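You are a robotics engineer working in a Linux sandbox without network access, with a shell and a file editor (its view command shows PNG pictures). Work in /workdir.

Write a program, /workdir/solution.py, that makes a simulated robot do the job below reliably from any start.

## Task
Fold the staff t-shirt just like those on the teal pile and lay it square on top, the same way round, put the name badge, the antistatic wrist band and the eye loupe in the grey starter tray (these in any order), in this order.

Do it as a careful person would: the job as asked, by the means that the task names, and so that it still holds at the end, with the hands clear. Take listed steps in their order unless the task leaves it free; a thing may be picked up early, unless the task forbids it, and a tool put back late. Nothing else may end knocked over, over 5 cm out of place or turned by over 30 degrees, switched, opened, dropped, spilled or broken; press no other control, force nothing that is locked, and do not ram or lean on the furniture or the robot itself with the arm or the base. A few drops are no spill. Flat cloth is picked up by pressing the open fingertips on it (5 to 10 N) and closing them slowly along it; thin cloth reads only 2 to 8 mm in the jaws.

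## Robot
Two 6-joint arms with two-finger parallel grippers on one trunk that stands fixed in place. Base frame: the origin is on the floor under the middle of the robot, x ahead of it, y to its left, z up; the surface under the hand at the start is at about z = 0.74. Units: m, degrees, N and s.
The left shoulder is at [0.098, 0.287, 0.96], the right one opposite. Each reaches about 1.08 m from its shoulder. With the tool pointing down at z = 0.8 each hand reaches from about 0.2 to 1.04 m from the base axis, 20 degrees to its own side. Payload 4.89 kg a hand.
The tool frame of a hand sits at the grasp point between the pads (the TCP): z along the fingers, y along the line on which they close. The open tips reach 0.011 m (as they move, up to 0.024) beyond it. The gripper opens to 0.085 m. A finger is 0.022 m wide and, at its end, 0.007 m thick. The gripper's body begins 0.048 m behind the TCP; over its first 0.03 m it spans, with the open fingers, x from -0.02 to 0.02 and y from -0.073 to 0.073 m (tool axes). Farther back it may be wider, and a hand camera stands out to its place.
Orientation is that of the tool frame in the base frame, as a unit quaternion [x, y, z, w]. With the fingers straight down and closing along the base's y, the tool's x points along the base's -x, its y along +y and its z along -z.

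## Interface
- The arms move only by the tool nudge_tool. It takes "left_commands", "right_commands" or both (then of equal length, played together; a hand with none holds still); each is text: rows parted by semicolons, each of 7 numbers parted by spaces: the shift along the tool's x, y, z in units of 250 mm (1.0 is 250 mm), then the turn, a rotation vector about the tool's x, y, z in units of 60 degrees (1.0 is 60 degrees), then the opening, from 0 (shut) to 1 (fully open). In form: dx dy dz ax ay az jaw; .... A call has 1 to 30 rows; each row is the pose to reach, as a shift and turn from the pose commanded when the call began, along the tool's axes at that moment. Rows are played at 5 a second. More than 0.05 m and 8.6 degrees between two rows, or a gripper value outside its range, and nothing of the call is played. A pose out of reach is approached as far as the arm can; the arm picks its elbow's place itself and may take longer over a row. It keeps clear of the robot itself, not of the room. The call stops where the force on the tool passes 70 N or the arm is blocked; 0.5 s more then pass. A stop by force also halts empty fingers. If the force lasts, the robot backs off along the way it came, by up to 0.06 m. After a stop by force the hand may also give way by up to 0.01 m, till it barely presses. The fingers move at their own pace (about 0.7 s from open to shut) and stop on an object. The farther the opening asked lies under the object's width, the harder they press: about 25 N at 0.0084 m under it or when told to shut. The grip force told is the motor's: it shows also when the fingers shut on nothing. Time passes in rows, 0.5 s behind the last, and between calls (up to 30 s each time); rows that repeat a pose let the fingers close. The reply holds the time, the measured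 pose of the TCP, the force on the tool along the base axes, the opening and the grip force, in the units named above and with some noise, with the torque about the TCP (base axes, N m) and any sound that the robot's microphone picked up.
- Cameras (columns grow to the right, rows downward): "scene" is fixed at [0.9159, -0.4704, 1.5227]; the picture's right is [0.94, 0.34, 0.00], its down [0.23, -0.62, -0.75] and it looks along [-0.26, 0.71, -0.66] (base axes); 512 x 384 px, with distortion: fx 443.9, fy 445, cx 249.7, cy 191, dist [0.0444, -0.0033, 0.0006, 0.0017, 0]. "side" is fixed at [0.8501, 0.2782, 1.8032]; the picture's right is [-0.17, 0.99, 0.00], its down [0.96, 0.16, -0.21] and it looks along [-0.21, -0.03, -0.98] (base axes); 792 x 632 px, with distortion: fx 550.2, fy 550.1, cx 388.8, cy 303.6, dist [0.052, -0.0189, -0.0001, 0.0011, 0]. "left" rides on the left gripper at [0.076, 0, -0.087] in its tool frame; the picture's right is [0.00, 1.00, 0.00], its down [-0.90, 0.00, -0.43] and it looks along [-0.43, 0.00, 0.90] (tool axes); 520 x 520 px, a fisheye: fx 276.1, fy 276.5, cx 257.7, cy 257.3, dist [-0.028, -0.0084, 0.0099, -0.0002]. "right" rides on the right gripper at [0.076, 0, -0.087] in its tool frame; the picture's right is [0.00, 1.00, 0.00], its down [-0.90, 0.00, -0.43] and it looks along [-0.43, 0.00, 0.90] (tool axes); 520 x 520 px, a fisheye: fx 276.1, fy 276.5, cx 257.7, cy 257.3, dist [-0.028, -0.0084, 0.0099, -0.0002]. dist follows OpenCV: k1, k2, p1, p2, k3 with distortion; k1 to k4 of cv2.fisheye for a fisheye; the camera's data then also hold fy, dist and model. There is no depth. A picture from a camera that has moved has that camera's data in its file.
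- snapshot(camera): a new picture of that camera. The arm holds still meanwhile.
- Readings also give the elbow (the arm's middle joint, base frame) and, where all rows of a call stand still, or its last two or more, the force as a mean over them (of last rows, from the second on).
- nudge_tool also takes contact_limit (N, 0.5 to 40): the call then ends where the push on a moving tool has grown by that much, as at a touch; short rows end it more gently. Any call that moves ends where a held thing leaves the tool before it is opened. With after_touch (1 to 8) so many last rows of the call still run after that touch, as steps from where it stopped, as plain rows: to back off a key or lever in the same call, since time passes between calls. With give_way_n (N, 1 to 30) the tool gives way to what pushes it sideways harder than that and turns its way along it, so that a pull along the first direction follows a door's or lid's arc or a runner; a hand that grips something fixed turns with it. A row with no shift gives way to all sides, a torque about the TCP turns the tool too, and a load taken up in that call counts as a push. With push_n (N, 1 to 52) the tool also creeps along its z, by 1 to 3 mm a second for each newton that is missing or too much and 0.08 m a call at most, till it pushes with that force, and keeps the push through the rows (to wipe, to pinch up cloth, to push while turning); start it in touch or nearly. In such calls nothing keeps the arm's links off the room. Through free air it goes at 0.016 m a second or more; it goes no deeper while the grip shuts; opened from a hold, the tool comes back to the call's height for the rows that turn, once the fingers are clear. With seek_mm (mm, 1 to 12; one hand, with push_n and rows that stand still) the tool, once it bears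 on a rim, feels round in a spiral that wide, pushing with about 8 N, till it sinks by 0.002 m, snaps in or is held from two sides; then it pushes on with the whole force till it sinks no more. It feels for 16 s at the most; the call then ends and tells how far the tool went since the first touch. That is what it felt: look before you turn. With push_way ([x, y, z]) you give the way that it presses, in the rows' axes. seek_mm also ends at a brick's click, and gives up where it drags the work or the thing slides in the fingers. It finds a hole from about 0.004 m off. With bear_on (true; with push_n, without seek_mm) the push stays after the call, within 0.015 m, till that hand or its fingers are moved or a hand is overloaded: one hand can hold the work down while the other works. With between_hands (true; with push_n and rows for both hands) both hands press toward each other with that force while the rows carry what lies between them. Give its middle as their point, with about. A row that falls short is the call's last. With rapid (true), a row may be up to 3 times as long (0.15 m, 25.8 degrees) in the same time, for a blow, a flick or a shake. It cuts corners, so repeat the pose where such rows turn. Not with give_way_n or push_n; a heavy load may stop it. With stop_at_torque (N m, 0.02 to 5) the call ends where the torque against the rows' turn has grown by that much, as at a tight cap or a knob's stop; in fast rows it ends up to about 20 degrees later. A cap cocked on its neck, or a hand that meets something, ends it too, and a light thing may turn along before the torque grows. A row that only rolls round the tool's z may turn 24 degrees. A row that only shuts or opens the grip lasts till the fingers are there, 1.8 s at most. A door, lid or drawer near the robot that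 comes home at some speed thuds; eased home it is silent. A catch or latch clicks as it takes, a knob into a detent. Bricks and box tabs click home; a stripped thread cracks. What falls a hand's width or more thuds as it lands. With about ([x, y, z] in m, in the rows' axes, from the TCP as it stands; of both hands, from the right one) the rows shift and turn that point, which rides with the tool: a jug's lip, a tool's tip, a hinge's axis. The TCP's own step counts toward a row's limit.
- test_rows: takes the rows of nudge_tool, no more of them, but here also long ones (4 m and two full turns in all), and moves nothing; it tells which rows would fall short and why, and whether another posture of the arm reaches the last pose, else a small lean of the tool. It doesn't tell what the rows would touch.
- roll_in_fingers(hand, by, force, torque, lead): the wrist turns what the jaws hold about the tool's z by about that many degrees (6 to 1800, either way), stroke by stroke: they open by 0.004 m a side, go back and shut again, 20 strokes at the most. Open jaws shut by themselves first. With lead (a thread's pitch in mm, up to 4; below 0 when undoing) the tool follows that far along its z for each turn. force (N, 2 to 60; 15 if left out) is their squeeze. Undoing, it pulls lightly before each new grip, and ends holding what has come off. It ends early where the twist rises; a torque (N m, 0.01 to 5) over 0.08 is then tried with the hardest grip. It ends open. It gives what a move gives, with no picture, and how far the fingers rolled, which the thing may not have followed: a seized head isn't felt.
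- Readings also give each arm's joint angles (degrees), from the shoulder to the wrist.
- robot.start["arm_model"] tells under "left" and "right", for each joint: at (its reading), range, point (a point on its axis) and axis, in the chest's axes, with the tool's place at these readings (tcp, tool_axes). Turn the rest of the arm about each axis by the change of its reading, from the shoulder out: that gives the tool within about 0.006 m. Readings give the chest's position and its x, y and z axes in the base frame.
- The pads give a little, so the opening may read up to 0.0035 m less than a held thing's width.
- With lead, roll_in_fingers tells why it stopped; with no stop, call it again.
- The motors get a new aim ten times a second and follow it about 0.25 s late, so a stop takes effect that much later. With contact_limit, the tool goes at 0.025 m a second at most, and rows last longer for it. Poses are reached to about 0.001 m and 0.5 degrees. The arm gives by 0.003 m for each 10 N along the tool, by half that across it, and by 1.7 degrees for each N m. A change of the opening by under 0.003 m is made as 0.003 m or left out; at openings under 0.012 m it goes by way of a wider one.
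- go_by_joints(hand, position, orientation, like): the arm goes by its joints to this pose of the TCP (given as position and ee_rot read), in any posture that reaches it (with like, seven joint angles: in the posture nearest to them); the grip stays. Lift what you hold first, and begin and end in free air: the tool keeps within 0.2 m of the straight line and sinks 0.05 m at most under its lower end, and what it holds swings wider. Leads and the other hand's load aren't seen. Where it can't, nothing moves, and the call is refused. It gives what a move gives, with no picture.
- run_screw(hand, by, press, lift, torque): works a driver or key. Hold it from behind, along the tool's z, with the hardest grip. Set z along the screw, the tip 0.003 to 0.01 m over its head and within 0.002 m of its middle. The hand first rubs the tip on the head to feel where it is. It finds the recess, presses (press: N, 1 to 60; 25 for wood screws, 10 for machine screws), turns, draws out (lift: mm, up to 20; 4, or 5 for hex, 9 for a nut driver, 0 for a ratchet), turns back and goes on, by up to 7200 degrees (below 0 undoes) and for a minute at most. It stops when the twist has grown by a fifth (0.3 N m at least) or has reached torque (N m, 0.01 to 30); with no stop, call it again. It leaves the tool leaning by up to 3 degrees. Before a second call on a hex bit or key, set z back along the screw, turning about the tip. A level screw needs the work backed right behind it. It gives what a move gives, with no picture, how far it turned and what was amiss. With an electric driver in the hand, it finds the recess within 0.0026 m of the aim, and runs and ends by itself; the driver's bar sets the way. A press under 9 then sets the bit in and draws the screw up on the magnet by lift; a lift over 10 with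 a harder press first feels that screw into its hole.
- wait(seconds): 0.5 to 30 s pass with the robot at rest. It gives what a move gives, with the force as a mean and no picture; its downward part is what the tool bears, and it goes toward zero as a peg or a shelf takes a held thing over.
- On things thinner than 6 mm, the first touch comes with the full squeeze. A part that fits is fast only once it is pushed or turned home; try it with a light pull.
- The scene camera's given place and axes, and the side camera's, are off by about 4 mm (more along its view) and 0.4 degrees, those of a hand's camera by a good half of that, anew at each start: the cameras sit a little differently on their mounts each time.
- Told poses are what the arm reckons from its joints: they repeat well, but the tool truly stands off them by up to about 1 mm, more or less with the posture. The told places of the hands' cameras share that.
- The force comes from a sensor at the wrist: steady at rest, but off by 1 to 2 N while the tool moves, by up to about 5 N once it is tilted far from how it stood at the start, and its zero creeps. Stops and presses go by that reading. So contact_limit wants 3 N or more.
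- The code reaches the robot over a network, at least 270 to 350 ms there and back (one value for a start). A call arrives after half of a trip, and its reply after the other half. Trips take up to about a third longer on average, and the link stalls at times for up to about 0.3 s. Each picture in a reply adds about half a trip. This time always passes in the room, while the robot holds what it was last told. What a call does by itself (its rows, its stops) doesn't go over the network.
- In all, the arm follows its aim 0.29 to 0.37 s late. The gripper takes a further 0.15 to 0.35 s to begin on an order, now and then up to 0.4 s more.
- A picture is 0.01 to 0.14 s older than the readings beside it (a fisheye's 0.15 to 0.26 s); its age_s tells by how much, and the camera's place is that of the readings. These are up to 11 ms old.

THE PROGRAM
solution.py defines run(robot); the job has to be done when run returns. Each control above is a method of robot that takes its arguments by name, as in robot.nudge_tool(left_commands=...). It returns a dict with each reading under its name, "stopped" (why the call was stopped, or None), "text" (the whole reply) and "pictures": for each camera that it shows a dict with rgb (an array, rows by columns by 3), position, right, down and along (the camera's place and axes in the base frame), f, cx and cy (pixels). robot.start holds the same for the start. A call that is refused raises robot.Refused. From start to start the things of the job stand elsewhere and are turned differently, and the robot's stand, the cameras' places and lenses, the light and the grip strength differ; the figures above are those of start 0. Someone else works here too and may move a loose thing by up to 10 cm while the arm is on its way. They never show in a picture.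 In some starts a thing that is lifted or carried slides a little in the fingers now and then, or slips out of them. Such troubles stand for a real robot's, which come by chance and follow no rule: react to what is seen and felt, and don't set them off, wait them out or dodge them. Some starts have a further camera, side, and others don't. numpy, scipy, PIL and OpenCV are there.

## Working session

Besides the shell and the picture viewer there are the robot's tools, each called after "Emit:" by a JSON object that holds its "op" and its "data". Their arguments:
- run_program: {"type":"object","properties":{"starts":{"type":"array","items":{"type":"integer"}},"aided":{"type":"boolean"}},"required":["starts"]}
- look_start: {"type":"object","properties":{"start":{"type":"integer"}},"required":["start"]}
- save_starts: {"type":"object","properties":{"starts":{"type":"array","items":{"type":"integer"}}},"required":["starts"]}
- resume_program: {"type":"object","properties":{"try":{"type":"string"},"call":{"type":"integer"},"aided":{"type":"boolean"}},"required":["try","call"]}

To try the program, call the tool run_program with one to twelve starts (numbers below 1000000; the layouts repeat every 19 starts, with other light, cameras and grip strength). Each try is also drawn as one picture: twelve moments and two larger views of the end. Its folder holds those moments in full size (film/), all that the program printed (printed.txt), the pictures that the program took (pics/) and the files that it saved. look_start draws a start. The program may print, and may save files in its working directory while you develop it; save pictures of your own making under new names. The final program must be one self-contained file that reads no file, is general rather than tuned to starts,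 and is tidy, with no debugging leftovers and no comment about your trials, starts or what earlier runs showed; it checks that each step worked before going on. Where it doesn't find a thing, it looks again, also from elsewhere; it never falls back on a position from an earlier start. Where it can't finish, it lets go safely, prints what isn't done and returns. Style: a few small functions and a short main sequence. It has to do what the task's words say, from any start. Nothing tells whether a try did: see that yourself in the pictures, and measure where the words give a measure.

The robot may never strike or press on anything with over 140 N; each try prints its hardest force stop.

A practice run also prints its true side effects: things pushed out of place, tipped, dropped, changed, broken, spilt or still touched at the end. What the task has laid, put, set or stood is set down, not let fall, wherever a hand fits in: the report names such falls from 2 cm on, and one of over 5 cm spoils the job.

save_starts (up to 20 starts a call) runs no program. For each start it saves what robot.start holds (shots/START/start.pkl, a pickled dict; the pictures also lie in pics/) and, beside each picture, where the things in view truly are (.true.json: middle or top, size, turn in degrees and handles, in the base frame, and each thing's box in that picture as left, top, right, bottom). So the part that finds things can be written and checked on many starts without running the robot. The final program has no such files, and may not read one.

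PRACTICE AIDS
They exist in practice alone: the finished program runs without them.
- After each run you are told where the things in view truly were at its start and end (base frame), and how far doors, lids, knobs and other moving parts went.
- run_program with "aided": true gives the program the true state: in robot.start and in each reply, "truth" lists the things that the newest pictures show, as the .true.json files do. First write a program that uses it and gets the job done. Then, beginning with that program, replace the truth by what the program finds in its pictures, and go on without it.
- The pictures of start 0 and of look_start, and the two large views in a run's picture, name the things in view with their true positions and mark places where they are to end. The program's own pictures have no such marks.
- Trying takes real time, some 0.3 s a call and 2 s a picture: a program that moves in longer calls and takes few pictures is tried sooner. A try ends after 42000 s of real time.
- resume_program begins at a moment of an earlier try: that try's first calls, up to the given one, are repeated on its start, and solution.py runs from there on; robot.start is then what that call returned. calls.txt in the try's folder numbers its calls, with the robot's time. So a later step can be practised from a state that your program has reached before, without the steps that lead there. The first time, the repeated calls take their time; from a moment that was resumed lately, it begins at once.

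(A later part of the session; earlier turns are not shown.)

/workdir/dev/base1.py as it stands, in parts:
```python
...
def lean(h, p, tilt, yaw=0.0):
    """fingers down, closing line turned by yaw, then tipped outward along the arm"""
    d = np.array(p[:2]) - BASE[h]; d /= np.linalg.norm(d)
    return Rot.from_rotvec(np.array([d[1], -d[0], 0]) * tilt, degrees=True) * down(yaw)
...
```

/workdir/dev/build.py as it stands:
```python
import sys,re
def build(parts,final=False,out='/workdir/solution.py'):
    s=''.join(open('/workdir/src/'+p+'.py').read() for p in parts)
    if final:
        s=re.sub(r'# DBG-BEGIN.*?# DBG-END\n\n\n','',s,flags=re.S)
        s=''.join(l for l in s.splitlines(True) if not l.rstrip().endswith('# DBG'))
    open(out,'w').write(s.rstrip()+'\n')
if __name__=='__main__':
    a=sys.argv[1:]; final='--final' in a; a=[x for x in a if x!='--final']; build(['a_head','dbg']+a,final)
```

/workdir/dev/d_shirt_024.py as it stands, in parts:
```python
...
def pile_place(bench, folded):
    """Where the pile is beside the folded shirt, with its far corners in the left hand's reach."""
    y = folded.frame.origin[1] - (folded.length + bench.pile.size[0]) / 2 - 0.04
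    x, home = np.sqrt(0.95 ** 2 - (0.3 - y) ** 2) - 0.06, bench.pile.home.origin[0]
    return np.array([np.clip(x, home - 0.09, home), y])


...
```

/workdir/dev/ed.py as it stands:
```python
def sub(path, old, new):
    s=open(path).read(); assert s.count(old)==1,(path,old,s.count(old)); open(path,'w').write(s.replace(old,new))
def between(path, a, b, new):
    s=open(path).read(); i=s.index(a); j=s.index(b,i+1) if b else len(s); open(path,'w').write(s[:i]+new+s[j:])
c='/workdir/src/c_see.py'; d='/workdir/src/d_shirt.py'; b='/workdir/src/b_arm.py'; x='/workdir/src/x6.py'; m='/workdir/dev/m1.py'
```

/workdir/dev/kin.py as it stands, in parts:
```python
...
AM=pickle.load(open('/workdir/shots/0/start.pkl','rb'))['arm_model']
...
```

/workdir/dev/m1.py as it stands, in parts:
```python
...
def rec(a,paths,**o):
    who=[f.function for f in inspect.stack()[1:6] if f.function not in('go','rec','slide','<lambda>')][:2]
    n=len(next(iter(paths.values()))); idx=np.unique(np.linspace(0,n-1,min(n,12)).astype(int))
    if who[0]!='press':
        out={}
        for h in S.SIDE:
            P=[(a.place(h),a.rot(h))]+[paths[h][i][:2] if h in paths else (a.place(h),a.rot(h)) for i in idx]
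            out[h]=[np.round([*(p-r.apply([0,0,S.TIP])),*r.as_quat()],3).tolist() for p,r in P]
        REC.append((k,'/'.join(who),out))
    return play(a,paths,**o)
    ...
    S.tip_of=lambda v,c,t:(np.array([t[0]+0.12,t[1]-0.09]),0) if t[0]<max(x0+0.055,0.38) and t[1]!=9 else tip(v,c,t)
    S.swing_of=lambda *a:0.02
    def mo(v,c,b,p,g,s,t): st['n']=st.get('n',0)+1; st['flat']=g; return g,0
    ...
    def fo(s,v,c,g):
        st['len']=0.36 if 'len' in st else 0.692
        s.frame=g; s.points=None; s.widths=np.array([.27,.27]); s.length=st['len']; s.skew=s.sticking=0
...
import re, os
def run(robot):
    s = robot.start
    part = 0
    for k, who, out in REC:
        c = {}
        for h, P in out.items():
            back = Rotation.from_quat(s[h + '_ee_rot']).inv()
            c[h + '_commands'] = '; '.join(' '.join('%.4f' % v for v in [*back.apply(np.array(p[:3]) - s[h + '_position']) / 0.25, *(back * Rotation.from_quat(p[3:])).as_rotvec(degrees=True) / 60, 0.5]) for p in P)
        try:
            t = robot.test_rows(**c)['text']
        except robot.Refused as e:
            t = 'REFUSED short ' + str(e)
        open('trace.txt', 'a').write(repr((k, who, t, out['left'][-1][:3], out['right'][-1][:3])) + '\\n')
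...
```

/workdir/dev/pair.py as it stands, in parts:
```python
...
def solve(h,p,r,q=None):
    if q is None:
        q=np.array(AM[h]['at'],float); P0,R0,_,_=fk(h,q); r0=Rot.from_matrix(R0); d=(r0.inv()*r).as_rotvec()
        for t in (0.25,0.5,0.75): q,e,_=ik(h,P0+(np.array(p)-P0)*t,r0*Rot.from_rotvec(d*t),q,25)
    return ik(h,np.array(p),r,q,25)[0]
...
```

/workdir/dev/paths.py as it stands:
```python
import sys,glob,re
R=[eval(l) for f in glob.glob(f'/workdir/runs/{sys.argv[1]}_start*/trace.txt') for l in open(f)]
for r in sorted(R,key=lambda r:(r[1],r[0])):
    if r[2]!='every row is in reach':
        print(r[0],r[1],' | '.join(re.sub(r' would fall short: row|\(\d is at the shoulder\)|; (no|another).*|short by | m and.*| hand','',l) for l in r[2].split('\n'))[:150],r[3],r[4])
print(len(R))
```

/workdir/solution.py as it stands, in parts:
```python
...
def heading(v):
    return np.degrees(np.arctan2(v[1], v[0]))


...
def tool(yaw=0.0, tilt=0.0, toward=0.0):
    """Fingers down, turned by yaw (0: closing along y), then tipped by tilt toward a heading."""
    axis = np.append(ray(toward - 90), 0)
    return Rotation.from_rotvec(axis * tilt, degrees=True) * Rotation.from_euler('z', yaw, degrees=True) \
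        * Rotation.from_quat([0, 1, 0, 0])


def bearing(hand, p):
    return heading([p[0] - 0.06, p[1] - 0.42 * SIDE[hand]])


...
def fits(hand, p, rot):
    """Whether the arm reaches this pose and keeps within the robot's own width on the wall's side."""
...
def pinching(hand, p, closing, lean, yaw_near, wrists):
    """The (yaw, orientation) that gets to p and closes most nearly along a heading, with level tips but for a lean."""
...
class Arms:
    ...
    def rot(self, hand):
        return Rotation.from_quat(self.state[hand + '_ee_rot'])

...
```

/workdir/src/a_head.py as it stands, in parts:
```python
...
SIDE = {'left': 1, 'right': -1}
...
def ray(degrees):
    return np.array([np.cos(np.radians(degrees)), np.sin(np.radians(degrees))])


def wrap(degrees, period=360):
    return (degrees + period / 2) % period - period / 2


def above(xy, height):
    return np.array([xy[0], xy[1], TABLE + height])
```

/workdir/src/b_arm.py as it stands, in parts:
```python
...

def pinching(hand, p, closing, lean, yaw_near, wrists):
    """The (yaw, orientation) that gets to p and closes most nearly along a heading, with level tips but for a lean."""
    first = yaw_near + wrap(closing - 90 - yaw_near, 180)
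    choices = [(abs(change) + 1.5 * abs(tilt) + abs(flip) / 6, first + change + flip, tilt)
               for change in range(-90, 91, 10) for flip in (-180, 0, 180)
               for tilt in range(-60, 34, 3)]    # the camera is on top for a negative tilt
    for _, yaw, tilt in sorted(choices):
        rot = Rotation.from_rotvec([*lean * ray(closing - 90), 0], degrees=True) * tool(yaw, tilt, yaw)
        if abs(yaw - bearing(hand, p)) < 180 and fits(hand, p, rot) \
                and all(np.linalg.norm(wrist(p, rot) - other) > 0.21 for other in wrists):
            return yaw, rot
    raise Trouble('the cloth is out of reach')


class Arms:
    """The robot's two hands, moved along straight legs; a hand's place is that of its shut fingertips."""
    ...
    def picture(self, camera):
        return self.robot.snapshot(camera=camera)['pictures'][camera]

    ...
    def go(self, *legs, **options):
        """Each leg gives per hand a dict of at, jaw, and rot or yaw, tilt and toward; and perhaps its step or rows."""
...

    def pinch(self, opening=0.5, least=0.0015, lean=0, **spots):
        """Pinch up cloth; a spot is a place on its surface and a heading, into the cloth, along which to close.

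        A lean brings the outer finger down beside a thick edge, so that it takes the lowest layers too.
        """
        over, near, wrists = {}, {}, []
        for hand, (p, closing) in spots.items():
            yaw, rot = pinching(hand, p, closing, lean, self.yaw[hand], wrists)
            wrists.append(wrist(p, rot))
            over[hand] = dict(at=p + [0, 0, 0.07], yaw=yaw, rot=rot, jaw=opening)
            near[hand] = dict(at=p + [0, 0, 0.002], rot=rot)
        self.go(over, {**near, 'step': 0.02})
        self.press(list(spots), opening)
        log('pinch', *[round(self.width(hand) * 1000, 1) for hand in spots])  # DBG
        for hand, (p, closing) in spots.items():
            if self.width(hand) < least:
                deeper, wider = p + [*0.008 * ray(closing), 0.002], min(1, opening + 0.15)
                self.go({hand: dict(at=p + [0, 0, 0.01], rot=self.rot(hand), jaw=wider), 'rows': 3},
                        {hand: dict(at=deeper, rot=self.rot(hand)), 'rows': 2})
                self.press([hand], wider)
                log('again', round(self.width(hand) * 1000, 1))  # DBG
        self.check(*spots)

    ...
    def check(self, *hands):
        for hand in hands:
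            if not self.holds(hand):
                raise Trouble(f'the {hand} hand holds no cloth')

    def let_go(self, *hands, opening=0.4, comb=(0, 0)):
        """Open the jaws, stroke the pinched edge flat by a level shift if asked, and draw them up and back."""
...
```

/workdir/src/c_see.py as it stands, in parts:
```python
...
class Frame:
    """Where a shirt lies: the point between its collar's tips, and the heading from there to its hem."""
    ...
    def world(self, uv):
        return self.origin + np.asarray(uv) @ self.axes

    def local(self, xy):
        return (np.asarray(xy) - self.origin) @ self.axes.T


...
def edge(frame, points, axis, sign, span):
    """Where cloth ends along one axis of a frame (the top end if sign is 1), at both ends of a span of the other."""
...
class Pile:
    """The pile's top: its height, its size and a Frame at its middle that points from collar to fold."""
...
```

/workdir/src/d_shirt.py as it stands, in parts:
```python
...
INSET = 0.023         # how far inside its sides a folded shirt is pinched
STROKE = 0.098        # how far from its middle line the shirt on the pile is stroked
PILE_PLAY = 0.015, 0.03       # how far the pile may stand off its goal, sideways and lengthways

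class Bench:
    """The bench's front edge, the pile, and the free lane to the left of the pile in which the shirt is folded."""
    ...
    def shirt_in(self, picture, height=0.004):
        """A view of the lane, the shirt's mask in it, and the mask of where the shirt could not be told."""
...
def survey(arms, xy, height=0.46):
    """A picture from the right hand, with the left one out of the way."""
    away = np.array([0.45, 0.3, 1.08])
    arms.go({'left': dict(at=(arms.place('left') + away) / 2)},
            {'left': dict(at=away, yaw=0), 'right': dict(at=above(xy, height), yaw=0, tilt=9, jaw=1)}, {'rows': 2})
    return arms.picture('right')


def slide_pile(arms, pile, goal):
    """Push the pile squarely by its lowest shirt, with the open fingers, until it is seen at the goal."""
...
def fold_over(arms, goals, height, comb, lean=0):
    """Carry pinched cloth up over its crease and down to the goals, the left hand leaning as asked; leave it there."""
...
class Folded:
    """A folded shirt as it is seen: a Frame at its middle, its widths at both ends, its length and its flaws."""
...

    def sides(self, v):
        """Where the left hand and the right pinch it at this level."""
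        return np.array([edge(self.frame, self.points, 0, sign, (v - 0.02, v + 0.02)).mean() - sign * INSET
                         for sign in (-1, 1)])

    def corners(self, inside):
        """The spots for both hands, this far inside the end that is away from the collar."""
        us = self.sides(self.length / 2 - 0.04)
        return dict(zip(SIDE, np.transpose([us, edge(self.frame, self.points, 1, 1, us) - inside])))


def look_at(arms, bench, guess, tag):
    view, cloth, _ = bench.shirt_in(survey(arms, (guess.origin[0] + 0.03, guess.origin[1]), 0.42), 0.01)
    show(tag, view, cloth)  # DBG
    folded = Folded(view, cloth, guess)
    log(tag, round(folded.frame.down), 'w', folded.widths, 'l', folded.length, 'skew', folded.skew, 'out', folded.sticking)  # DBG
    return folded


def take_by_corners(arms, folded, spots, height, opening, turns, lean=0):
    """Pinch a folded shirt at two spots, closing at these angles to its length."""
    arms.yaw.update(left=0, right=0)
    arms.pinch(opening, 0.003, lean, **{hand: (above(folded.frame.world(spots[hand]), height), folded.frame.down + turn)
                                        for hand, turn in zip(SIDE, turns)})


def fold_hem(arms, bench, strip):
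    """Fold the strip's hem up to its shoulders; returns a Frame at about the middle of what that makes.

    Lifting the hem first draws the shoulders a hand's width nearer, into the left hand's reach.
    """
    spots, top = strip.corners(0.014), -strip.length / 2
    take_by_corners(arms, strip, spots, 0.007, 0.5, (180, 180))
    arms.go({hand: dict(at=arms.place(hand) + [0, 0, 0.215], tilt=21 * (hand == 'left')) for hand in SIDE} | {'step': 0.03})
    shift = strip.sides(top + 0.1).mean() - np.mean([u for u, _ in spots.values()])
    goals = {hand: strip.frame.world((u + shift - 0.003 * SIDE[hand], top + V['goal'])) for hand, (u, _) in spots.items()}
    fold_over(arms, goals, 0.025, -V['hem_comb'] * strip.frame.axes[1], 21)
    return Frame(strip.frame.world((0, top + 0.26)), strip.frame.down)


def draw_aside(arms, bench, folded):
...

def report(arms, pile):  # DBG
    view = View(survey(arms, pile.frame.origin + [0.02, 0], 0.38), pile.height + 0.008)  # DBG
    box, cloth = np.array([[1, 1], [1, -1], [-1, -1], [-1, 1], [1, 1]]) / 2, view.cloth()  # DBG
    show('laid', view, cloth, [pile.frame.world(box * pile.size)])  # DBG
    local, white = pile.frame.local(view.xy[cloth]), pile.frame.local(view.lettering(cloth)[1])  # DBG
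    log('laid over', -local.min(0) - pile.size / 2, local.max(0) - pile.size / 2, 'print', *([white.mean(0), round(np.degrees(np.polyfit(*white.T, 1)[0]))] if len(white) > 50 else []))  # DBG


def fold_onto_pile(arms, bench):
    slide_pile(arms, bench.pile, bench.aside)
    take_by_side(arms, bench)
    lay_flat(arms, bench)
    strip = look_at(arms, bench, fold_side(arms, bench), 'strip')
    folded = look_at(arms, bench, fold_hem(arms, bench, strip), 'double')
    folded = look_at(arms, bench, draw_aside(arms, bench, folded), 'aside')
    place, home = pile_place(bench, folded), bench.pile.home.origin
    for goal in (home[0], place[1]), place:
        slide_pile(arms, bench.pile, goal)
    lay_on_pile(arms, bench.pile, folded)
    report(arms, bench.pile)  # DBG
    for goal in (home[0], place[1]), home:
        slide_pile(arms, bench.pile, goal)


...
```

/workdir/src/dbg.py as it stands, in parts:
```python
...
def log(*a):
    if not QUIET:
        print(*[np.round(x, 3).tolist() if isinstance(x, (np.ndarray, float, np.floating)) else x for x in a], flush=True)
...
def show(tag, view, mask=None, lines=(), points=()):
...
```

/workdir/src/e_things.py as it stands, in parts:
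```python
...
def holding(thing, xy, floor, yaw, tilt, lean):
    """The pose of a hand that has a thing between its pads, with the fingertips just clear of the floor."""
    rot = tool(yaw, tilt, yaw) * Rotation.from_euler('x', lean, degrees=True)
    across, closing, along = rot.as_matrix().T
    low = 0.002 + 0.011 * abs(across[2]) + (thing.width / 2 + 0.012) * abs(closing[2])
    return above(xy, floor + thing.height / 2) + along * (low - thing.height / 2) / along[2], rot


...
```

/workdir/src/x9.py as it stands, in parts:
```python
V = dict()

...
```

View /tmp/m.jpg

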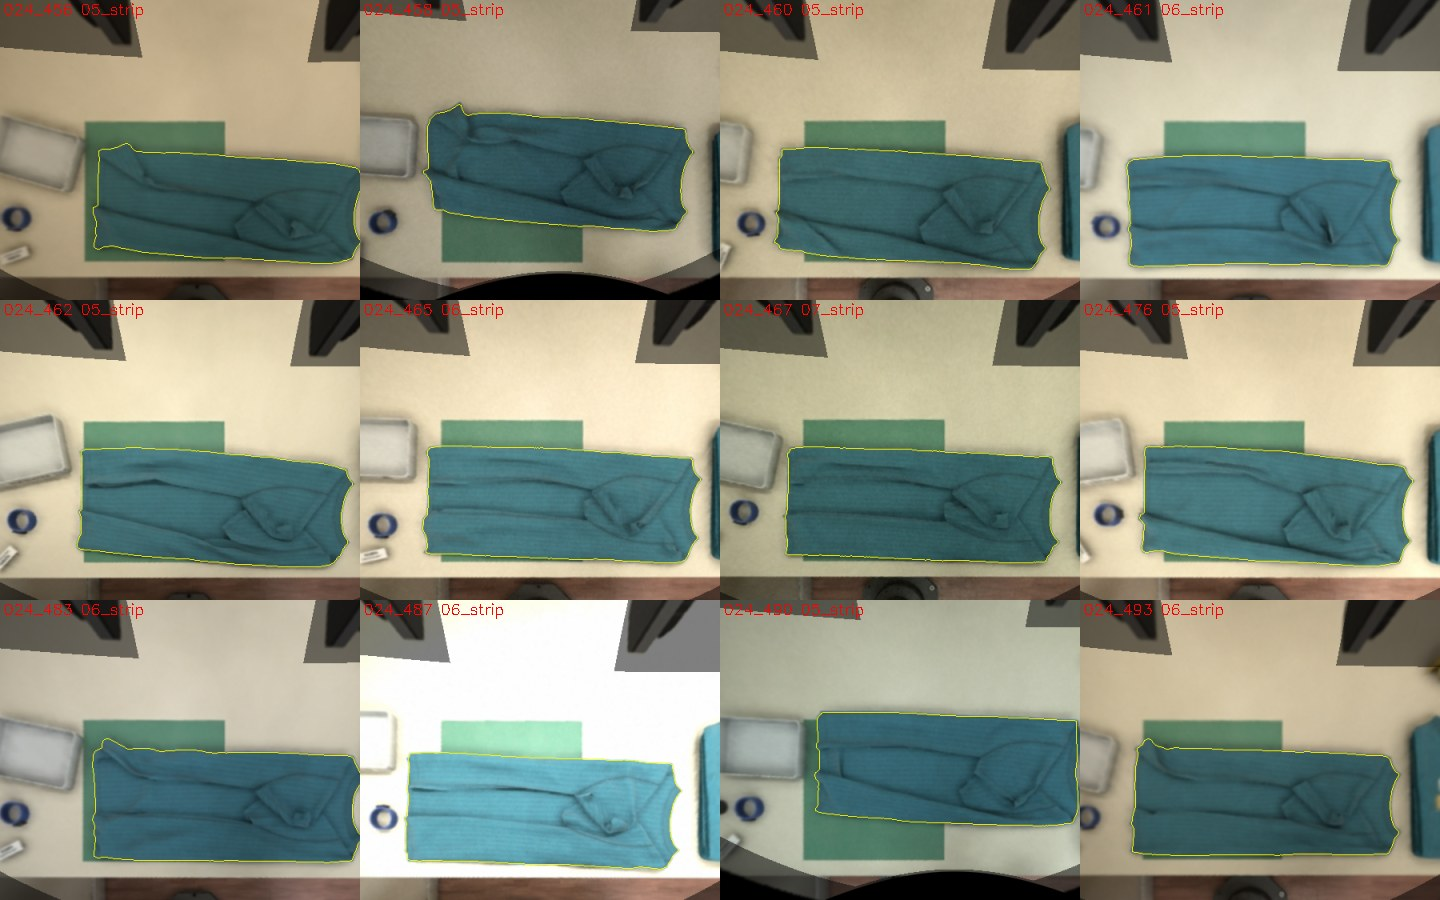

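```bash
cd /workdir; cp src/d_shirt.py dev/d_shirt_034.py; PYTHONPATH=dev python3 - <<'E'
from ed import *
between(d,'    def sides(self, v):','def report(','''    def sides(self, v):
        """Where the left hand and the right pinch it at this level."""
        signs = np.array([-1, 1]) * np.sign(self.frame.axes[0] @ (1, -1))
        return np.array([edge(self.frame, self.points, 0, sign, (v - 0.02, v + 0.02)).mean() - sign * INSET for sign in signs])

    def shoulder(self, u):
        """The level at which it begins, this far from its middle line."""
        across, along = self.frame.local(self.points).T
        return along[np.abs(across - u) < 0.006].min()


def look_at(arms, bench, guess, tag):
    view, cloth, _ = bench.shirt_in(survey(arms, (guess.origin[0] + 0.03, guess.origin[1]), 0.42), 0.01)
    show(tag, view, cloth)  # DBG
    folded = Folded(view, cloth, guess)
    log(tag, round(folded.frame.down), 'w', folded.widths, 'l', folded.length, 'skew', folded.skew, 'out', folded.sticking)  # DBG
    return folded


def fold_shoulders(arms, strip):
    """Fold the strip's shoulders over its hem; returns a Frame at about the middle of what that makes.

    Lifting the shoulders first draws the hem back from the lane's end, which leaves room for the collar.
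    """
    half, frame = strip.length / 2, strip.frame
    spots = {hand: (u, strip.shoulder(u) + 0.022) for hand, u in zip(SIDE, strip.sides(0.1 - half))}
    log('shoulders', np.array(list(spots.values())) + (0, half))  # DBG
    arms.yaw.update(left=-45, right=0)
    arms.pinch(0.55, 0.003, **{hand: (above(frame.world(spots[hand]), 0.007), frame.down + turn)
                               for hand, turn in zip(SIDE, (-45, 0))})
    arms.go({hand: dict(at=arms.place(hand) + [0, 0, 0.25], tilt=27 * (hand == 'left')) for hand in SIDE} | {'step': 0.03})
    shift = strip.sides(half - 0.1).mean() - np.mean([u for u, _ in spots.values()])
    goals = {hand: frame.world((u + shift - 0.003 * SIDE[hand], -v - V['short'])) for hand, (u, v) in spots.items()}
    arms.yaw.update(left=-20)
    fold_over(arms, goals, 0.025, 0.06 * frame.axes[1], 15)
    return Frame(frame.world((0, half - 0.2)), frame.down - 180)


def pile_place(bench, folded):
    """Where the pile is beside the folded shirt, with its far corners in the left hand's reach."""
    y = folded.frame.origin[1] - (folded.length + bench.pile.size[0]) / 2 - 0.035
    x, home = np.sqrt(0.95 ** 2 - (0.3 - y) ** 2) - 0.06, bench.pile.home.origin[0]
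    return np.array([np.clip(x, home - 0.09, max(home, 0.5)), y])


def abreast(middle, across, span, height, step=0.03, yaws=None):
    """A leg that takes both hands to the ends of a level bar, which points from the left hand to the right."""
    return {hand: dict(at=above(middle - SIDE[hand] * span / 2 * ray(across), height), yaw=across, tilt=15 * (hand == 'left'))
            for hand in SIDE} | {'step': step}


def lay_on_pile(arms, pile, folded):
    """Carry the folded shirt by its shoulders and the hem under them, and lay it with its collar past the pile's end.

    Returns how far along the pile its fold then lies.
    """
    gap, drop = V['gap'], 0.66 - folded.length - V['bite']     # the hem's half, less what the jaws gather of it
    v = folded.length / 2 - drop - gap / 2
    us = folded.sides(v + 0.02)
    arms.yaw.update(left=0, right=0)
    arms.pinch(gap / 0.085, 0.003, **{hand: (above(folded.frame.world((u, v)), 0.014), folded.frame.down) for hand, u in zip(SIDE, us)})
    span, first, last = np.ptp(us), wrap(folded.frame.down + 90), wrap(pile.frame.down + 90)
    end, high = 0.008 - pile.size[1] / 2, pile.height + drop + 0.06
    lifted, start = folded.frame.world((us.mean(), v + 0.1)), pile.frame.world((0, end + drop + 0.024))
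    arms.go(abreast(folded.frame.world((us.mean(), v + 0.06)), first, span, 0.17), abreast(lifted, first, span, high), {'rows': 3})
    arms.check('left', 'right')
    arms.picture('scene')  # DBG
    arms.go(*[abreast(lifted + (start - lifted) * t, first + (last - first) * t, span, high) for t in np.linspace(0, 1, 4)], {'rows': 5})
    arms.check('left', 'right')
    arms.go(*[abreast(pile.frame.world((0, end + short)), last, span, pile.height + height, 0.022)
              for short, height in ((drop + 0.024, drop + 0.01), (drop - 0.06, drop - 0.05), (0.03, 0.075), (0, 0.03))])
    arms.check('left', 'right')
    arms.let_go('left', 'right', opening=0.6)
    return end + drop


def draw_back(arms, pile, folded, level):
    """Draw the shirt on the pile back by its fold, which pulls its shoulders out flat, until it lies square."""
    span, across = folded.widths[1] - 2 * INSET, wrap(pile.frame.down + 90)
    arms.yaw.update(left=across, right=across)
    arms.pinch(0.6, 0.003, **{hand: (above(pile.frame.world((SIDE[hand] * span / 2, level - 0.018)), pile.height + 0.012),
                                     pile.frame.down - 180) for hand in SIDE})
    goal = pile.size[1] / 2 - 0.023 + (folded.length - 0.376) / 2
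    arms.go(*[abreast(pile.frame.world((0, v)), across, span, pile.height + height, 0.02)
              for v, height in ((level, 0.035), (goal - 0.02, 0.032), (goal, 0.02))])
    arms.check('left', 'right')
    arms.let_go('left', 'right', opening=0.5, comb=0.025 * pile.frame.axes[1])


''')
between(d,'    folded = look_at(arms, bench, fold_hem','    report(arms, bench.pile)','''    folded = look_at(arms, bench, fold_shoulders(arms, strip), 'double')
    place, home = pile_place(bench, folded), bench.pile.home.origin
    for goal in (home[0], place[1]), place:
        slide_pile(arms, bench.pile, goal)
    level = lay_on_pile(arms, bench.pile, folded)
    report(arms, bench.pile)  # DBG
    draw_back(arms, bench.pile, folded, level)
''')
sub(d,"STROKE = 0.098        # how far from its middle line the shirt on the pile is stroked\n","")
between(x,'V = dict(','def run(','''V = dict(drop=0, short=0.055, gap=0.075, bite=0.055)


''')
sub(m,"S.swing_of=lambda *a:0.02","S.Folded.shoulder=lambda s,u:0.03-s.length/2")
sub(m,"st['len']=0.36 if 'len' in st else 0.692","st['len']=0.37 if 'len' in st else 0.67")
E
python3 dev/build.py b_arm c_see d_shirt e_things x6; cd dev; python3 m1.py 0 2 6 8 12 15 17 18 4
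```

```text
== start 0 0.425
time 259 calls 90
== start 2 0.225
TROUBLE [ 0.23 -0.38  0.88] is out of reach for the right hand
time 173 calls 61
== start 6 0.475
time 259 calls 90
== start 8 0.475
  !! call 50 {'left reach': -0.116} {'left': [0.55, -0.48, 0.77], 'right': [0.77, -0.49, 0.77]}
  !! call 53 {'left reach': -0.129} {'left': [0.55, -0.48, 1.02], 'right': [0.77, -0.49, 1.02]}
time 262 calls 90
== start 12 0.525
time 250 calls 87
== start 15 0.225
TROUBLE [ 0.23 -0.45  0.88] is out of reach for the right hand
time 175 calls 62
== start 17 0.425
time 258 calls 90
== start 18 0.375
time 234 calls 81
== start 4 0.325
time 222 calls 77
```

```bash
cd /workdir; PYTHONPATH=dev python3 - <<'E'
from ed import *
sub(d,"np.clip(x, home - 0.09, max(home, 0.5))","np.clip(x, home - 0.09, home)")
sub(m,"    if who[0]!='press':","    if who[0]!='press' and set(f.function for f in inspect.stack()[1:8])&set(os.environ.get('ONLY','run').split(',')):")
E
python3 dev/build.py b_arm c_see d_shirt e_things x6; cd dev; ONLY=fold_shoulders,lay_on_pile,draw_back,slide_pile python3 m1.py 0 2 6 8 12 13 15 17 18 4 --rec | tail -30; python3 pair.py 25; cd ..; python3 dev/build.py x8
```

```text
== start 0 0.425
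time 259 calls 90
== start 2 0.225
time 234 calls 81
== start 6 0.475
time 259 calls 90
== start 8 0.475
time 262 calls 90
== start 12 0.525
time 250 calls 87
== start 13 0.225
time 234 calls 81
== start 15 0.225
time 237 calls 82
== start 17 0.425
time 258 calls 90
== start 18 0.375
time 234 calls 81
== start 4 0.325
time 222 calls 77
234
-0.01 (6, 0) 15 let_go/draw_back [0.266, -0.319, 0.888] [0.281, -0.563, 0.889]
0.014 (6, 0) 15 draw_back/fold_onto_pile [0.294, -0.329, 0.822] [0.302, -0.56, 0.823]
0.029 (6, 0) 2 let_go/draw_back [0.264, -0.25, 0.888] [0.287, -0.494, 0.888]
0.053 (6, 0) 2 draw_back/fold_onto_pile [0.293, -0.26, 0.822] [0.303, -0.491, 0.822]
0.053 (6, 0) 13 let_go/draw_back [0.263, -0.217, 0.888] [0.287, -0.459, 0.888]
0.055 (6, 7) 13 pinch/lay_on_pile [0.414, 0.122, 0.868] [0.606, 0.073, 0.869]
0.056 (6, 7) 2 pinch/fold_shoulders [0.414, -0.35, 0.87] [0.608, -0.4, 0.879]
0.056 (6, 7) 2 pinch/lay_on_pile [0.414, 0.091, 0.868] [0.606, 0.039, 0.869]
0.056 (6, 7) 4 pinch/fold_shoulders [0.415, -0.316, 0.872] [0.609, -0.365, 0.881]
0.056 (6, 7) 12 lay_on_pile/fold_onto_pile [0.606, 0.011, 1.097] [0.812, 0.005, 1.097]
0.056 (6, 7) 12 lay_on_pile/fold_onto_pile [0.606, 0.011, 1.097] [0.812, 0.005, 1.097]
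0.056 (6, 7) 13 pinch/fold_shoulders [0.415, -0.316, 0.872] [0.609, -0.365, 0.881]
0.058 (6, 7) 2 fold_shoulders/fold_onto_pile [0.41, -0.43, 0.773] [0.616, -0.432, 0.773]
0.058 (6, 7) 18 fold_shoulders/fold_onto_pile [0.46, -0.397, 0.773] [0.666, -0.398, 0.773]
0.059 (4, 1) 15 pinch/fold_shoulders [0.407, -0.455, 0.853] [0.613, -0.486, 0.858]
0.059 (6, 7) 15 pinch/lay_on_pile [0.414, 0.028, 0.868] [0.606, -0.03, 0.869]
0.059 (6, 7) 18 pinch/fold_shoulders [0.46, -0.397, 0.841] [0.667, -0.398, 0.841]
0.061 (6, 7) 0 pinch/lay_on_pile [0.511, 0.009, 0.831] [0.718, 0.009, 0.831]
0.061 (6, 7) 4 pinch/lay_on_pile [0.411, 0.108, 0.831] [0.618, 0.108, 0.831]
0.061 (6, 7) 6 pinch/lay_on_pile [0.561, 0.043, 0.831] [0.768, 0.043, 0.831]
0.061 (6, 7) 8 lay_on_pile/fold_onto_pile [0.56, 0.013, 0.78] [0.768, 0.013, 0.78]
0.061 (6, 7) 8 pinch/lay_on_pile [0.561, 0.013, 0.831] [0.768, 0.013, 0.831]
0.061 (6, 7) 17 pinch/lay_on_pile [0.511, 0.055, 0.831] [0.718, 0.055, 0.831]
0.061 (6, 7) 18 pinch/lay_on_pile [0.461, 0.108, 0.831] [0.668, 0.108, 0.831]
0.062 (6, 7) 0 lay_on_pile/fold_onto_pile [0.51, 0.009, 0.78] [0.718, 0.009, 0.78]
```

Emit:
{"op": "run_program", "data": {"starts": [0], "aided": true}}

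```text
start 0: the program ran to its end; ended at 87 s after 234 calls; force stops 0; side effects: none; picture: runs/035_start0/film.png
truly, at the start (base frame, m): teal staff t-shirt middle [0.64, -0.113, 0.784], its own corners (two of the hem, then the upper outer ends) [[0.545, -0.114, 0.744], [0.652, -0.095, 0.742], [0.55, -0.235, 0.752], [0.575, -0.048, 0.741]], the middle of its top edge [0.748, -0.153, 0.744], 12% lying open; name badge middle [0.488, 0.315, 0.748], turned 110.0 degrees; grey starter tray inside top [0.738, 0.256, 0.744], turned -106.0 degrees; antistatic wrist band middle [0.578, 0.315, 0.749], turned -102.0 degrees; eye loupe middle [0.587, 0.391, 0.757], turned -166.0 degrees
truly, at the end (base frame, m): teal staff t-shirt middle [0.64, -0.113, 0.784], its own corners (two of the hem, then the upper outer ends) [[0.545, -0.114, 0.744], [0.652, -0.095, 0.742], [0.55, -0.235, 0.752], [0.575, -0.048, 0.741]], the middle of its top edge [0.748, -0.153, 0.744], 12% lying open; name badge middle [0.488, 0.315, 0.748], turned 110.0 degrees; grey starter tray inside top [0.738, 0.256, 0.744], turned -106.0 degrees; antistatic wrist band middle [0.578, 0.315, 0.749], turned -102.0 degrees; eye loupe middle [0.587, 0.391, 0.757], turned -166.0 degrees
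```

```bash
cd /workdir; python3 dev/paths.py 035
```

```text
15 draw_back/fold_onto_pile left 7, 8, 9 (row 7: the arm would meet the other arm; 0.005 | right 8, 9 (row 8: the arm would meet the other arm; 0.01 [0.294, -0.329, 0.822] [0.302, -0.56, 0.823]
8 fold_shoulders/fold_onto_pile left 2, 3, 4, 5, 6, 7, 8, 9, 10 (row 2: joint 6 at its end ; 0.009 [0.553, -0.478, 1.017] [0.766, -0.492, 1.023]
2 let_go/draw_back left 8, 9 (row 8: the arm would meet the other arm; 0.011 | right 9 (row 9: the arm would meet the other arm; 0.023 [0.263, -0.246, 0.92] [0.29, -0.495, 0.921]
15 let_go/draw_back left 1, 2, 3, 4, 5, 6, 7, 8, 9 (row 1: the arm would meet the other arm; 0.046 [0.264, -0.314, 0.92] [0.282, -0.563, 0.922]
8 pinch/fold_shoulders left 11, 12, 13 (row 11: joint 6 at its end ; 0.064 [0.547, -0.483, 0.767] [0.767, -0.492, 0.773]
234
```

```bash
cd /workdir; python3 dev/build.py b_arm c_see d_shirt e_things x6; cat dev/kin.py | head -40; python3 - <<'E'
import sys; sys.path.insert(0,'dev')
import solution as S, numpy as np
from kin import AM
print(AM['left']['range'])
for p in [(0.553,-0.478),(0.6,-0.39),(0.51,-0.48),(0.41,-0.46),(0.41,-0.36),(0.56,-0.45),(0.56,-0.51)]:
    P=S.above(p,0.007); yaw,rot=S.pinching('left',P,45,0,-45,[]); z=rot.apply([0,0,1]); print(p,round(S.bearing('left',P)),yaw,np.degrees(np.arccos(-z[2])).round(),S.heading(z).round())
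E
```

```text
import numpy as np, pickle
from scipy.spatial.transform import Rotation as Rot
AM=pickle.load(open('/workdir/shots/0/start.pkl','rb'))['arm_model']
C=np.array([0,0,0.96])
def fk(h,q):
    m=AM[h]; R=np.eye(3); t=np.zeros(3); pts=[];axs=[]
    for i in range(7):
        p=np.array(m['point'][i]); a=np.array(m['axis'][i])
        pts.append(R@p+t+C); axs.append(R@a)
        if i==2: continue
        Q=Rot.from_rotvec(a/np.linalg.norm(a)*np.radians(q[i]-m['at'][i])).as_matrix()
        t=R@(p-Q@p)+t; R=R@Q
    return R@np.array(m['tcp'])+t+C, R@np.array(m['tool_axes']).T, np.array(pts), np.array(axs)
def ik(h,p,r,q0=None,it=60):
    q=np.array(AM[h]['at'] if q0 is None else q0,float); Rt=r.as_matrix(); lim=np.array(AM[h]['range'])
    for _ in range(it):
        P,R,pts,axs=fk(h,q)
        e=np.r_[p-P,0.3*Rot.from_matrix(Rt@R.T).as_rotvec()]
        if np.linalg.norm(e)<2e-4: break
        J=np.vstack([np.cross(axs,P-pts).T,0.3*axs.T])
        dq=J.T@np.linalg.solve(J@J.T+1e-4*np.eye(6),e); dq*=min(1,0.25/np.abs(dq).max())
        q=np.clip(q+np.degrees(dq),lim[:,0],lim[:,1])
    return q,np.linalg.norm(e),pts
[[-170.0, 170.0], [-95.0, 112.0], [0.0, 0.0], [2.0, 164.0], [-66.0, 273.0], [-170.0, 170.0], [-175.0, 175.0]]
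(0.553, -0.478) -61 -45.0 30.0 -45.0
(0.6, -0.39) -56 -45.0 15.0 -45.0
(0.51, -0.48) -63 -45.0 27.0 -45.0
(0.41, -0.46) -68 -45.0 9.0 -45.0
(0.41, -0.36) -66 -45.0 0.0 0.0
(0.56, -0.45) -60 -45.0 24.0 -45.0
(0.56, -0.51) -62 105.0 42.0 -75.0
```

```bash
cd /workdir; PYTHONPATH=dev python3 - <<'E'
from ed import *
sub(b,'''    choices = [(abs(change) + 1.5 * abs(tilt) + abs(flip) / 6, first + change + flip, tilt)
               for change in range(-90, 91, 10) for flip in (-180, 0, 180)
               for tilt in range(-60, 34, 3)]    # the camera is on top for a negative tilt''','''    choices = [(abs(change) + 1.5 * abs(tilt) + abs(flip) / 6 + 35 * (tilt > 33), first + change + flip, tilt)
               for change in range(-90, 91, 10) for flip in (-180, 0, 180)
               for tilt in range(-60, 43, 3)]    # the camera is on top for a negative tilt''')
sub(b,"if abs(yaw - bearing(hand, p)) < 180 and fits","if max(abs(yaw), abs(yaw - bearing(hand, p))) < 178 and fits")
sub(d,'''    arms.yaw.update(left=-45, right=0)
    arms.pinch(0.55, 0.003, **{hand: (above(frame.world(spots[hand]), 0.007), frame.down + turn)
                               for hand, turn in zip(SIDE, (-45, 0))})
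''','''    arms.pinch(0.55, 0.003, **{hand: (above(frame.world(spots[hand]), 0.007), frame.down) for hand in SIDE})
''')
sub(d,"    arms.yaw.update(left=-20)\n","    arms.yaw.update(left=0)\n")
sub(d,'''def abreast(middle, across, span, height, step=0.03, yaws=None):''','''def abreast(middle, across, span, height, step=0.03, toward=None):''')
sub(d,'''    return {hand: dict(at=above(middle - SIDE[hand] * span / 2 * ray(across), height), yaw=across, tilt=15 * (hand == 'left'))
            for hand in SIDE} | {'step': step}''','''    half = span / 2 * ray(across)
    return {'left': dict(at=above(middle - half, height), yaw=across, tilt=15, toward=toward),
            'right': dict(at=above(middle + half, height), yaw=across), 'step': step}''')
sub(d,"across, span, pile.height + height, 0.02)","across, span, pile.height + height, 0.02, across - 40)")
sub(d,"    arms.yaw.update(left=0, right=0)\n    arms.pinch(gap","    arms.pinch(gap")
E
python3 dev/build.py b_arm c_see d_shirt e_things x6; cd dev; ONLY=fold_shoulders,lay_on_pile,draw_back python3 m1.py 0 2 6 8 12 13 15 17 18 4 --rec | grep -v '^time\|^=='; python3 pair.py 8; cd ..; python3 dev/build.py x8
```

```text
120
0.014 (6, 0) 15 let_go/draw_back [0.281, -0.322, 0.888] [0.281, -0.563, 0.889]
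0.023 (4, 1) 15 pinch/fold_shoulders [0.402, -0.457, 0.851] [0.613, -0.486, 0.858]
0.038 (4, 1) 15 fold_shoulders/fold_onto_pile [0.402, -0.494, 0.854] [0.617, -0.5, 0.856]
0.046 (6, 0) 15 draw_back/fold_onto_pile [0.3, -0.33, 0.822] [0.302, -0.56, 0.823]
0.051 (6, 0) 2 let_go/draw_back [0.28, -0.253, 0.888] [0.287, -0.494, 0.888]
0.055 (6, 7) 13 pinch/lay_on_pile [0.414, 0.122, 0.868] [0.606, 0.073, 0.869]
0.056 (6, 7) 2 pinch/lay_on_pile [0.414, 0.091, 0.868] [0.606, 0.039, 0.869]
0.056 (6, 7) 4 pinch/fold_shoulders [0.415, -0.316, 0.872] [0.609, -0.365, 0.881]
```

Emit:
{"op": "run_program", "data": {"starts": [0], "aided": true}}

```text
start 0: the program ran to its end; ended at 44 s after 120 calls; force stops 0; side effects: none; picture: runs/036_start0/film.png
truly, at the start (base frame, m): teal staff t-shirt middle [0.64, -0.113, 0.784], its own corners (two of the hem, then the upper outer ends) [[0.545, -0.114, 0.744], [0.652, -0.095, 0.742], [0.55, -0.235, 0.752], [0.575, -0.048, 0.741]], the middle of its top edge [0.748, -0.153, 0.744], 12% lying open; name badge middle [0.488, 0.315, 0.748], turned 110.0 degrees; grey starter tray inside top [0.738, 0.256, 0.744], turned -106.0 degrees; antistatic wrist band middle [0.578, 0.315, 0.749], turned -102.0 degrees; eye loupe middle [0.587, 0.391, 0.757], turned -166.0 degrees
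truly, at the end (base frame, m): teal staff t-shirt middle [0.64, -0.113, 0.784], its own corners (two of the hem, then the upper outer ends) [[0.545, -0.114, 0.744], [0.652, -0.095, 0.742], [0.55, -0.235, 0.752], [0.575, -0.048, 0.741]], the middle of its top edge [0.748, -0.153, 0.744], 12% lying open; name badge middle [0.488, 0.315, 0.748], turned 110.0 degrees; grey starter tray inside top [0.738, 0.256, 0.744], turned -106.0 degrees; antistatic wrist band middle [0.578, 0.315, 0.749], turned -102.0 degrees; eye loupe middle [0.587, 0.391, 0.757], turned -166.0 degrees
```

```bash
cd /workdir; python3 dev/paths.py 036
```

```text
15 let_go/draw_back left 1, 5, 6 (row 1: the arm would meet the other arm; 0.003 | right 5, 6 (row 5: the arm would meet the other arm; 0.012 [0.284, -0.318, 0.92] [0.282, -0.563, 0.922]
15 pinch/fold_shoulders left 11, 12, 13 (row 11: the arm would meet the other arm; 0.016 | right 12, 13 (row 12: the arm would meet the other arm; 0.037 [0.399, -0.496, 0.77] [0.616, -0.5, 0.773]
120
```

```bash
cd /workdir; python3 dev/build.py b_arm c_see d_shirt e_things x6; python3 - <<'E'
import sys; sys.path.insert(0,'dev')
import solution as S, numpy as np
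from pair import gap,solve
from scipy.spatial.transform import Rotation as R
def q(h,p,rot): return solve(h,np.array(p)-rot.apply([0,0,S.TIP]),rot)
for pl,pr in [((0.403,-0.5,0.747),(0.617,-0.5,0.747)),((0.403,-0.5,0.997),(0.617,-0.5,0.997)),((0.403,-0.43,0.747),(0.617,-0.43,0.747))]:
  print(pl)
  for rn,rr in [('up',S.tool(0)),('lean15',S.tool(0,15,90)),('d45,21',S.tool(45,21,45))]:
    qr=q('right',pr,rr)
    print(' ',rn,[(y,t,round(gap(q('left',pl,S.tool(y,t,y)),qr)[0],3)) for y in(-30,-45,-60,-80) for t in (21,33) if S.fits('left',np.array(pl),S.tool(y,t,y))])
qr=q('right',(0.28,-0.56,0.8),S.tool(-90))
print([(t,w,round(gap(q('left',(0.275,-0.33,z),S.tool(-90,t,w)),qr)[0],3)) for z in (0.8,0.87) for t,w in((15,-130),(24,-130),(24,-150),(30,-150),(24,-180))])
E
```

```text
(0.403, -0.5, 0.747)
  up [(-30, 33, np.float64(0.044)), (-45, 21, np.float64(0.068)), (-45, 33, np.float64(0.059)), (-60, 21, np.float64(0.081)), (-60, 33, np.float64(0.083)), (-80, 21, np.float64(0.074)), (-80, 33, np.float64(0.083))]
  lean15 [(-30, 33, np.float64(0.029)), (-45, 21, np.float64(0.054)), (-45, 33, np.float64(0.044)), (-60, 21, np.float64(0.068)), (-60, 33, np.float64(0.069)), (-80, 21, np.float64(0.082)), (-80, 33, np.float64(0.093))]
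  d45,21 [(-30, 33, np.float64(0.021)), (-45, 21, np.float64(0.051)), (-45, 33, np.float64(0.037)), (-60, 21, np.float64(0.055)), (-60, 33, np.float64(0.062)), (-80, 21, np.float64(0.047)), (-80, 33, np.float64(0.077))]
(0.403, -0.5, 0.997)
  up [(-45, 33, np.float64(0.021)), (-60, 33, np.float64(0.048)), (-80, 33, np.float64(0.083))]
  lean15 [(-45, 33, np.float64(0.002)), (-60, 33, np.float64(0.031)), (-80, 33, np.float64(0.075))]
  d45,21 [(-45, 33, np.float64(0.022)), (-60, 33, np.float64(0.049)), (-80, 33, np.float64(0.077))]
(0.403, -0.43, 0.747)
  up [(-30, 21, np.float64(0.06)), (-30, 33, np.float64(0.047)), (-45, 21, np.float64(0.075)), (-45, 33, np.float64(0.072)), (-60, 21, np.float64(0.084)), (-60, 33, np.float64(0.096)), (-80, 21, np.float64(0.074)), (-80, 33, np.float64(0.083))]
  lean15 [(-30, 21, np.float64(0.048)), (-30, 33, np.float64(0.033)), (-45, 21, np.float64(0.064)), (-45, 33, np.float64(0.059)), (-60, 21, np.float64(0.082)), (-60, 33, np.float64(0.09)), (-80, 21, np.float64(0.082)), (-80, 33, np.float64(0.093))]
  d45,21 [(-30, 21, np.float64(0.045)), (-30, 33, np.float64(0.027)), (-45, 21, np.float64(0.057)), (-45, 33, np.float64(0.054)), (-60, 21, np.float64(0.054)), (-60, 33, np.float64(0.085)), (-80, 21, np.float64(0.047)), (-80, 33, np.float64(0.079))]
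[(15, -130, np.float64(0.025)), (24, -130, np.float64(0.043)), (24, -150, np.float64(0.047)), (30, -150, np.float64(0.057)), (24, -180, np.float64(0.046)), (15, -130, np.float64(0.01)), (24, -130, np.float64(0.022)), (24, -150, np.float64(0.025)), (30, -150, np.float64(0.033)), (24, -180, np.float64(0.025))]
```

```bash
cd /workdir; PYTHONPATH=dev python3 - <<'E'
from ed import *
sub(d,'''    arms.pinch(0.55, 0.003, **{hand: (above(frame.world(spots[hand]), 0.007), frame.down) for hand in SIDE})
''','''    arms.pinch(0.55, 0.003, **{hand: (above(frame.world(spots[hand]), 0.007), frame.down + turn)
                               for hand, turn in zip(SIDE, (-50, 0))})
''')
sub(d,"height, step=0.03, toward=None):","height, step=0.03, tilt=15, toward=None):")
sub(d,"yaw=across, tilt=15, toward=toward)","yaw=across, tilt=tilt, toward=toward)")
sub(d,"0.02, across - 40)","0.02, 27, across - 60)")
# the lean is no longer used
sub(b,"def pinching(hand, p, closing, lean, yaw_near, wrists):","def pinching(hand, p, closing, yaw_near, wrists):")
sub(b,"with level tips but for a lean.","with level tips.")
sub(b,"rot = Rotation.from_rotvec([*lean * ray(closing - 90), 0], degrees=True) * tool(yaw, tilt, yaw)","rot = tool(yaw, tilt, yaw)")
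sub(b,"least=0.0015, lean=0, **spots","least=0.0015, **spots")
sub(b,'''along which to close.

        A lean brings the outer finger down beside a thick edge, so that it takes the lowest layers too.
        """''','''along which to close."""''')
sub(b,"pinching(hand, p, closing, lean, self.yaw[hand], wrists)","pinching(hand, p, closing, self.yaw[hand], wrists)")
E
python3 dev/build.py b_arm c_see d_shirt e_things x6; cd dev; ONLY=fold_shoulders,lay_on_pile,draw_back python3 m1.py 0 2 6 8 12 13 15 17 18 4 --rec | grep -v '^time\|^=='; python3 pair.py 5; cd ..; python3 dev/build.py x8
```

```text
120
0.043 (6, 0) 15 let_go/draw_back [0.288, -0.325, 0.852] [0.279, -0.562, 0.856]
0.055 (6, 7) 13 pinch/lay_on_pile [0.414, 0.122, 0.868] [0.606, 0.073, 0.869]
0.056 (6, 7) 2 pinch/lay_on_pile [0.414, 0.091, 0.868] [0.606, 0.039, 0.869]
0.056 (6, 7) 4 pinch/fold_shoulders [0.415, -0.316, 0.872] [0.609, -0.365, 0.881]
0.056 (6, 7) 12 lay_on_pile/fold_onto_pile [0.606, 0.011, 1.097] [0.812, 0.005, 1.097]
```

Emit:
{"op": "run_program", "data": {"starts": [0], "aided": true}}

```text
start 0: the program ran to its end; ended at 45 s after 120 calls; force stops 0; side effects: none; picture: runs/037_start0/film.png
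truly, at the start (base frame, m): teal staff t-shirt middle [0.64, -0.113, 0.784], its own corners (two of the hem, then the upper outer ends) [[0.545, -0.114, 0.744], [0.652, -0.095, 0.742], [0.55, -0.235, 0.752], [0.575, -0.048, 0.741]], the middle of its top edge [0.748, -0.153, 0.744], 12% lying open; name badge middle [0.488, 0.315, 0.748], turned 110.0 degrees; grey starter tray inside top [0.738, 0.256, 0.744], turned -106.0 degrees; antistatic wrist band middle [0.578, 0.315, 0.749], turned -102.0 degrees; eye loupe middle [0.587, 0.391, 0.757], turned -166.0 degrees
truly, at the end (base frame, m): teal staff t-shirt middle [0.64, -0.113, 0.784], its own corners (two of the hem, then the upper outer ends) [[0.545, -0.114, 0.744], [0.652, -0.095, 0.742], [0.55, -0.235, 0.752], [0.575, -0.048, 0.741]], the middle of its top edge [0.748, -0.153, 0.744], 12% lying open; name badge middle [0.488, 0.315, 0.748], turned 110.0 degrees; grey starter tray inside top [0.738, 0.256, 0.744], turned -106.0 degrees; antistatic wrist band middle [0.578, 0.315, 0.749], turned -102.0 degrees; eye loupe middle [0.587, 0.391, 0.757], turned -166.0 degrees
```

```bash
cd /workdir; python3 dev/paths.py 037; cat > src/x9.py <<'E'
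V = dict(drop=0, short=0.055, gap=0.075, bite=0.055)


def run(robot):
    arms = Arms(robot)
    pile = Pile.__new__(Pile)
    pile.height, pile.size, pile.frame = 0.038, np.array([0.284, 0.356]), Frame((0.753, -0.632), 181)
    pile.home = pile.frame
    bench = Bench.__new__(Bench)
    bench.front, bench.left, bench.near, bench.pile = 0.526, 0.225, 0.581, pile
    strip = look_at(arms, bench, Frame((0.70, -0.11), 88), 'strip')
    folded = look_at(arms, bench, fold_shoulders(arms, strip), 'double')
    place, home = pile_place(bench, folded), bench.pile.home.origin
    for goal in (home[0], place[1]), place:
        slide_pile(arms, bench.pile, goal)
    log('pile', pile.frame.origin, pile.frame.down, folded.frame.origin)
    level = lay_on_pile(arms, bench.pile, folded)
    report(arms, bench.pile)
    draw_back(arms, bench.pile, folded, level)
    report(arms, bench.pile)
E
python3 dev/build.py b_arm c_see d_shirt e_things x9
```

```text
15 let_go/draw_back left 7, 8, 9 (row 7: the arm would meet the other arm; 0.031 [0.303, -0.315, 0.914] [0.282, -0.563, 0.922]
120
```

Emit:
{"op": "resume_program", "data": {"try": "024_start487", "call": 46, "aided": true}}

```text
start 487: the program ran to its end; ended at 306 s after 36 calls; force stops 0; side effects: staff pile was pushed out of place; picture: runs/038_start487/film.png
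truly, at the start (base frame, m): teal staff t-shirt middle [0.754, -0.072, 0.784], its own corners (two of the hem, then the upper outer ends) [[0.66, -0.081, 0.744], [0.765, -0.052, 0.742], [0.676, -0.201, 0.752], [0.685, -0.012, 0.741]], the middle of its top edge [0.866, -0.103, 0.744], 12% lying open; name badge middle [0.598, 0.396, 0.748], turned 164.0 degrees; grey starter tray inside top [0.87, 0.359, 0.744], turned -91.0 degrees; antistatic wrist band middle [0.682, 0.286, 0.749], turned 95.0 degrees; eye loupe middle [0.686, 0.393, 0.757], turned 89.0 degrees
truly, at the end (base frame, m): teal staff t-shirt middle [0.615, -0.345, 0.797], its own corners (two of the hem, then the upper outer ends) [[0.613, -0.428, 0.78], [0.745, -0.396, 0.786], [0.659, -0.474, 0.811], [0.638, -0.253, 0.794]], the middle of its top edge [0.796, -0.321, 0.781], 28% lying open; name badge middle [0.598, 0.396, 0.748], turned 164.0 degrees; grey starter tray inside top [0.87, 0.359, 0.744], turned -91.0 degrees; antistatic wrist band middle [0.682, 0.286, 0.749], turned 95.0 degrees; eye loupe middle [0.686, 0.393, 0.757], turned 89.0 degrees; folded teal t-shirt middle [0.649, -0.323, 0.769], turned -88.0 degrees; folded teal t-shirt middle [0.662, -0.329, 0.749], turned -90.0 degrees
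strip 88 w [0.265, 0.269] l 0.673 skew -0.0 out 0.01
shoulders [[-0.11, 0.029], [0.111, 0.032]]
pinch 5.6 4.0
double -92 w [0.312, 0.292] l 0.349 skew -0.006 out 0.017
slid [-0.012, 0.007] 183.0
slid [-0.016, 0.012] 180.3
pile [0.647, -0.32] 180.333 [0.702, 0.019]
pinch 6.8 7.6
laid over [0.022, 0.038] [0.014, -0.001] print [0.022, -0.058] 1
pinch 2.0 5.6
again 4.0
laid over [0.027, -0.009] [0.022, 0.005] print [0.018, 0.038] 5
```

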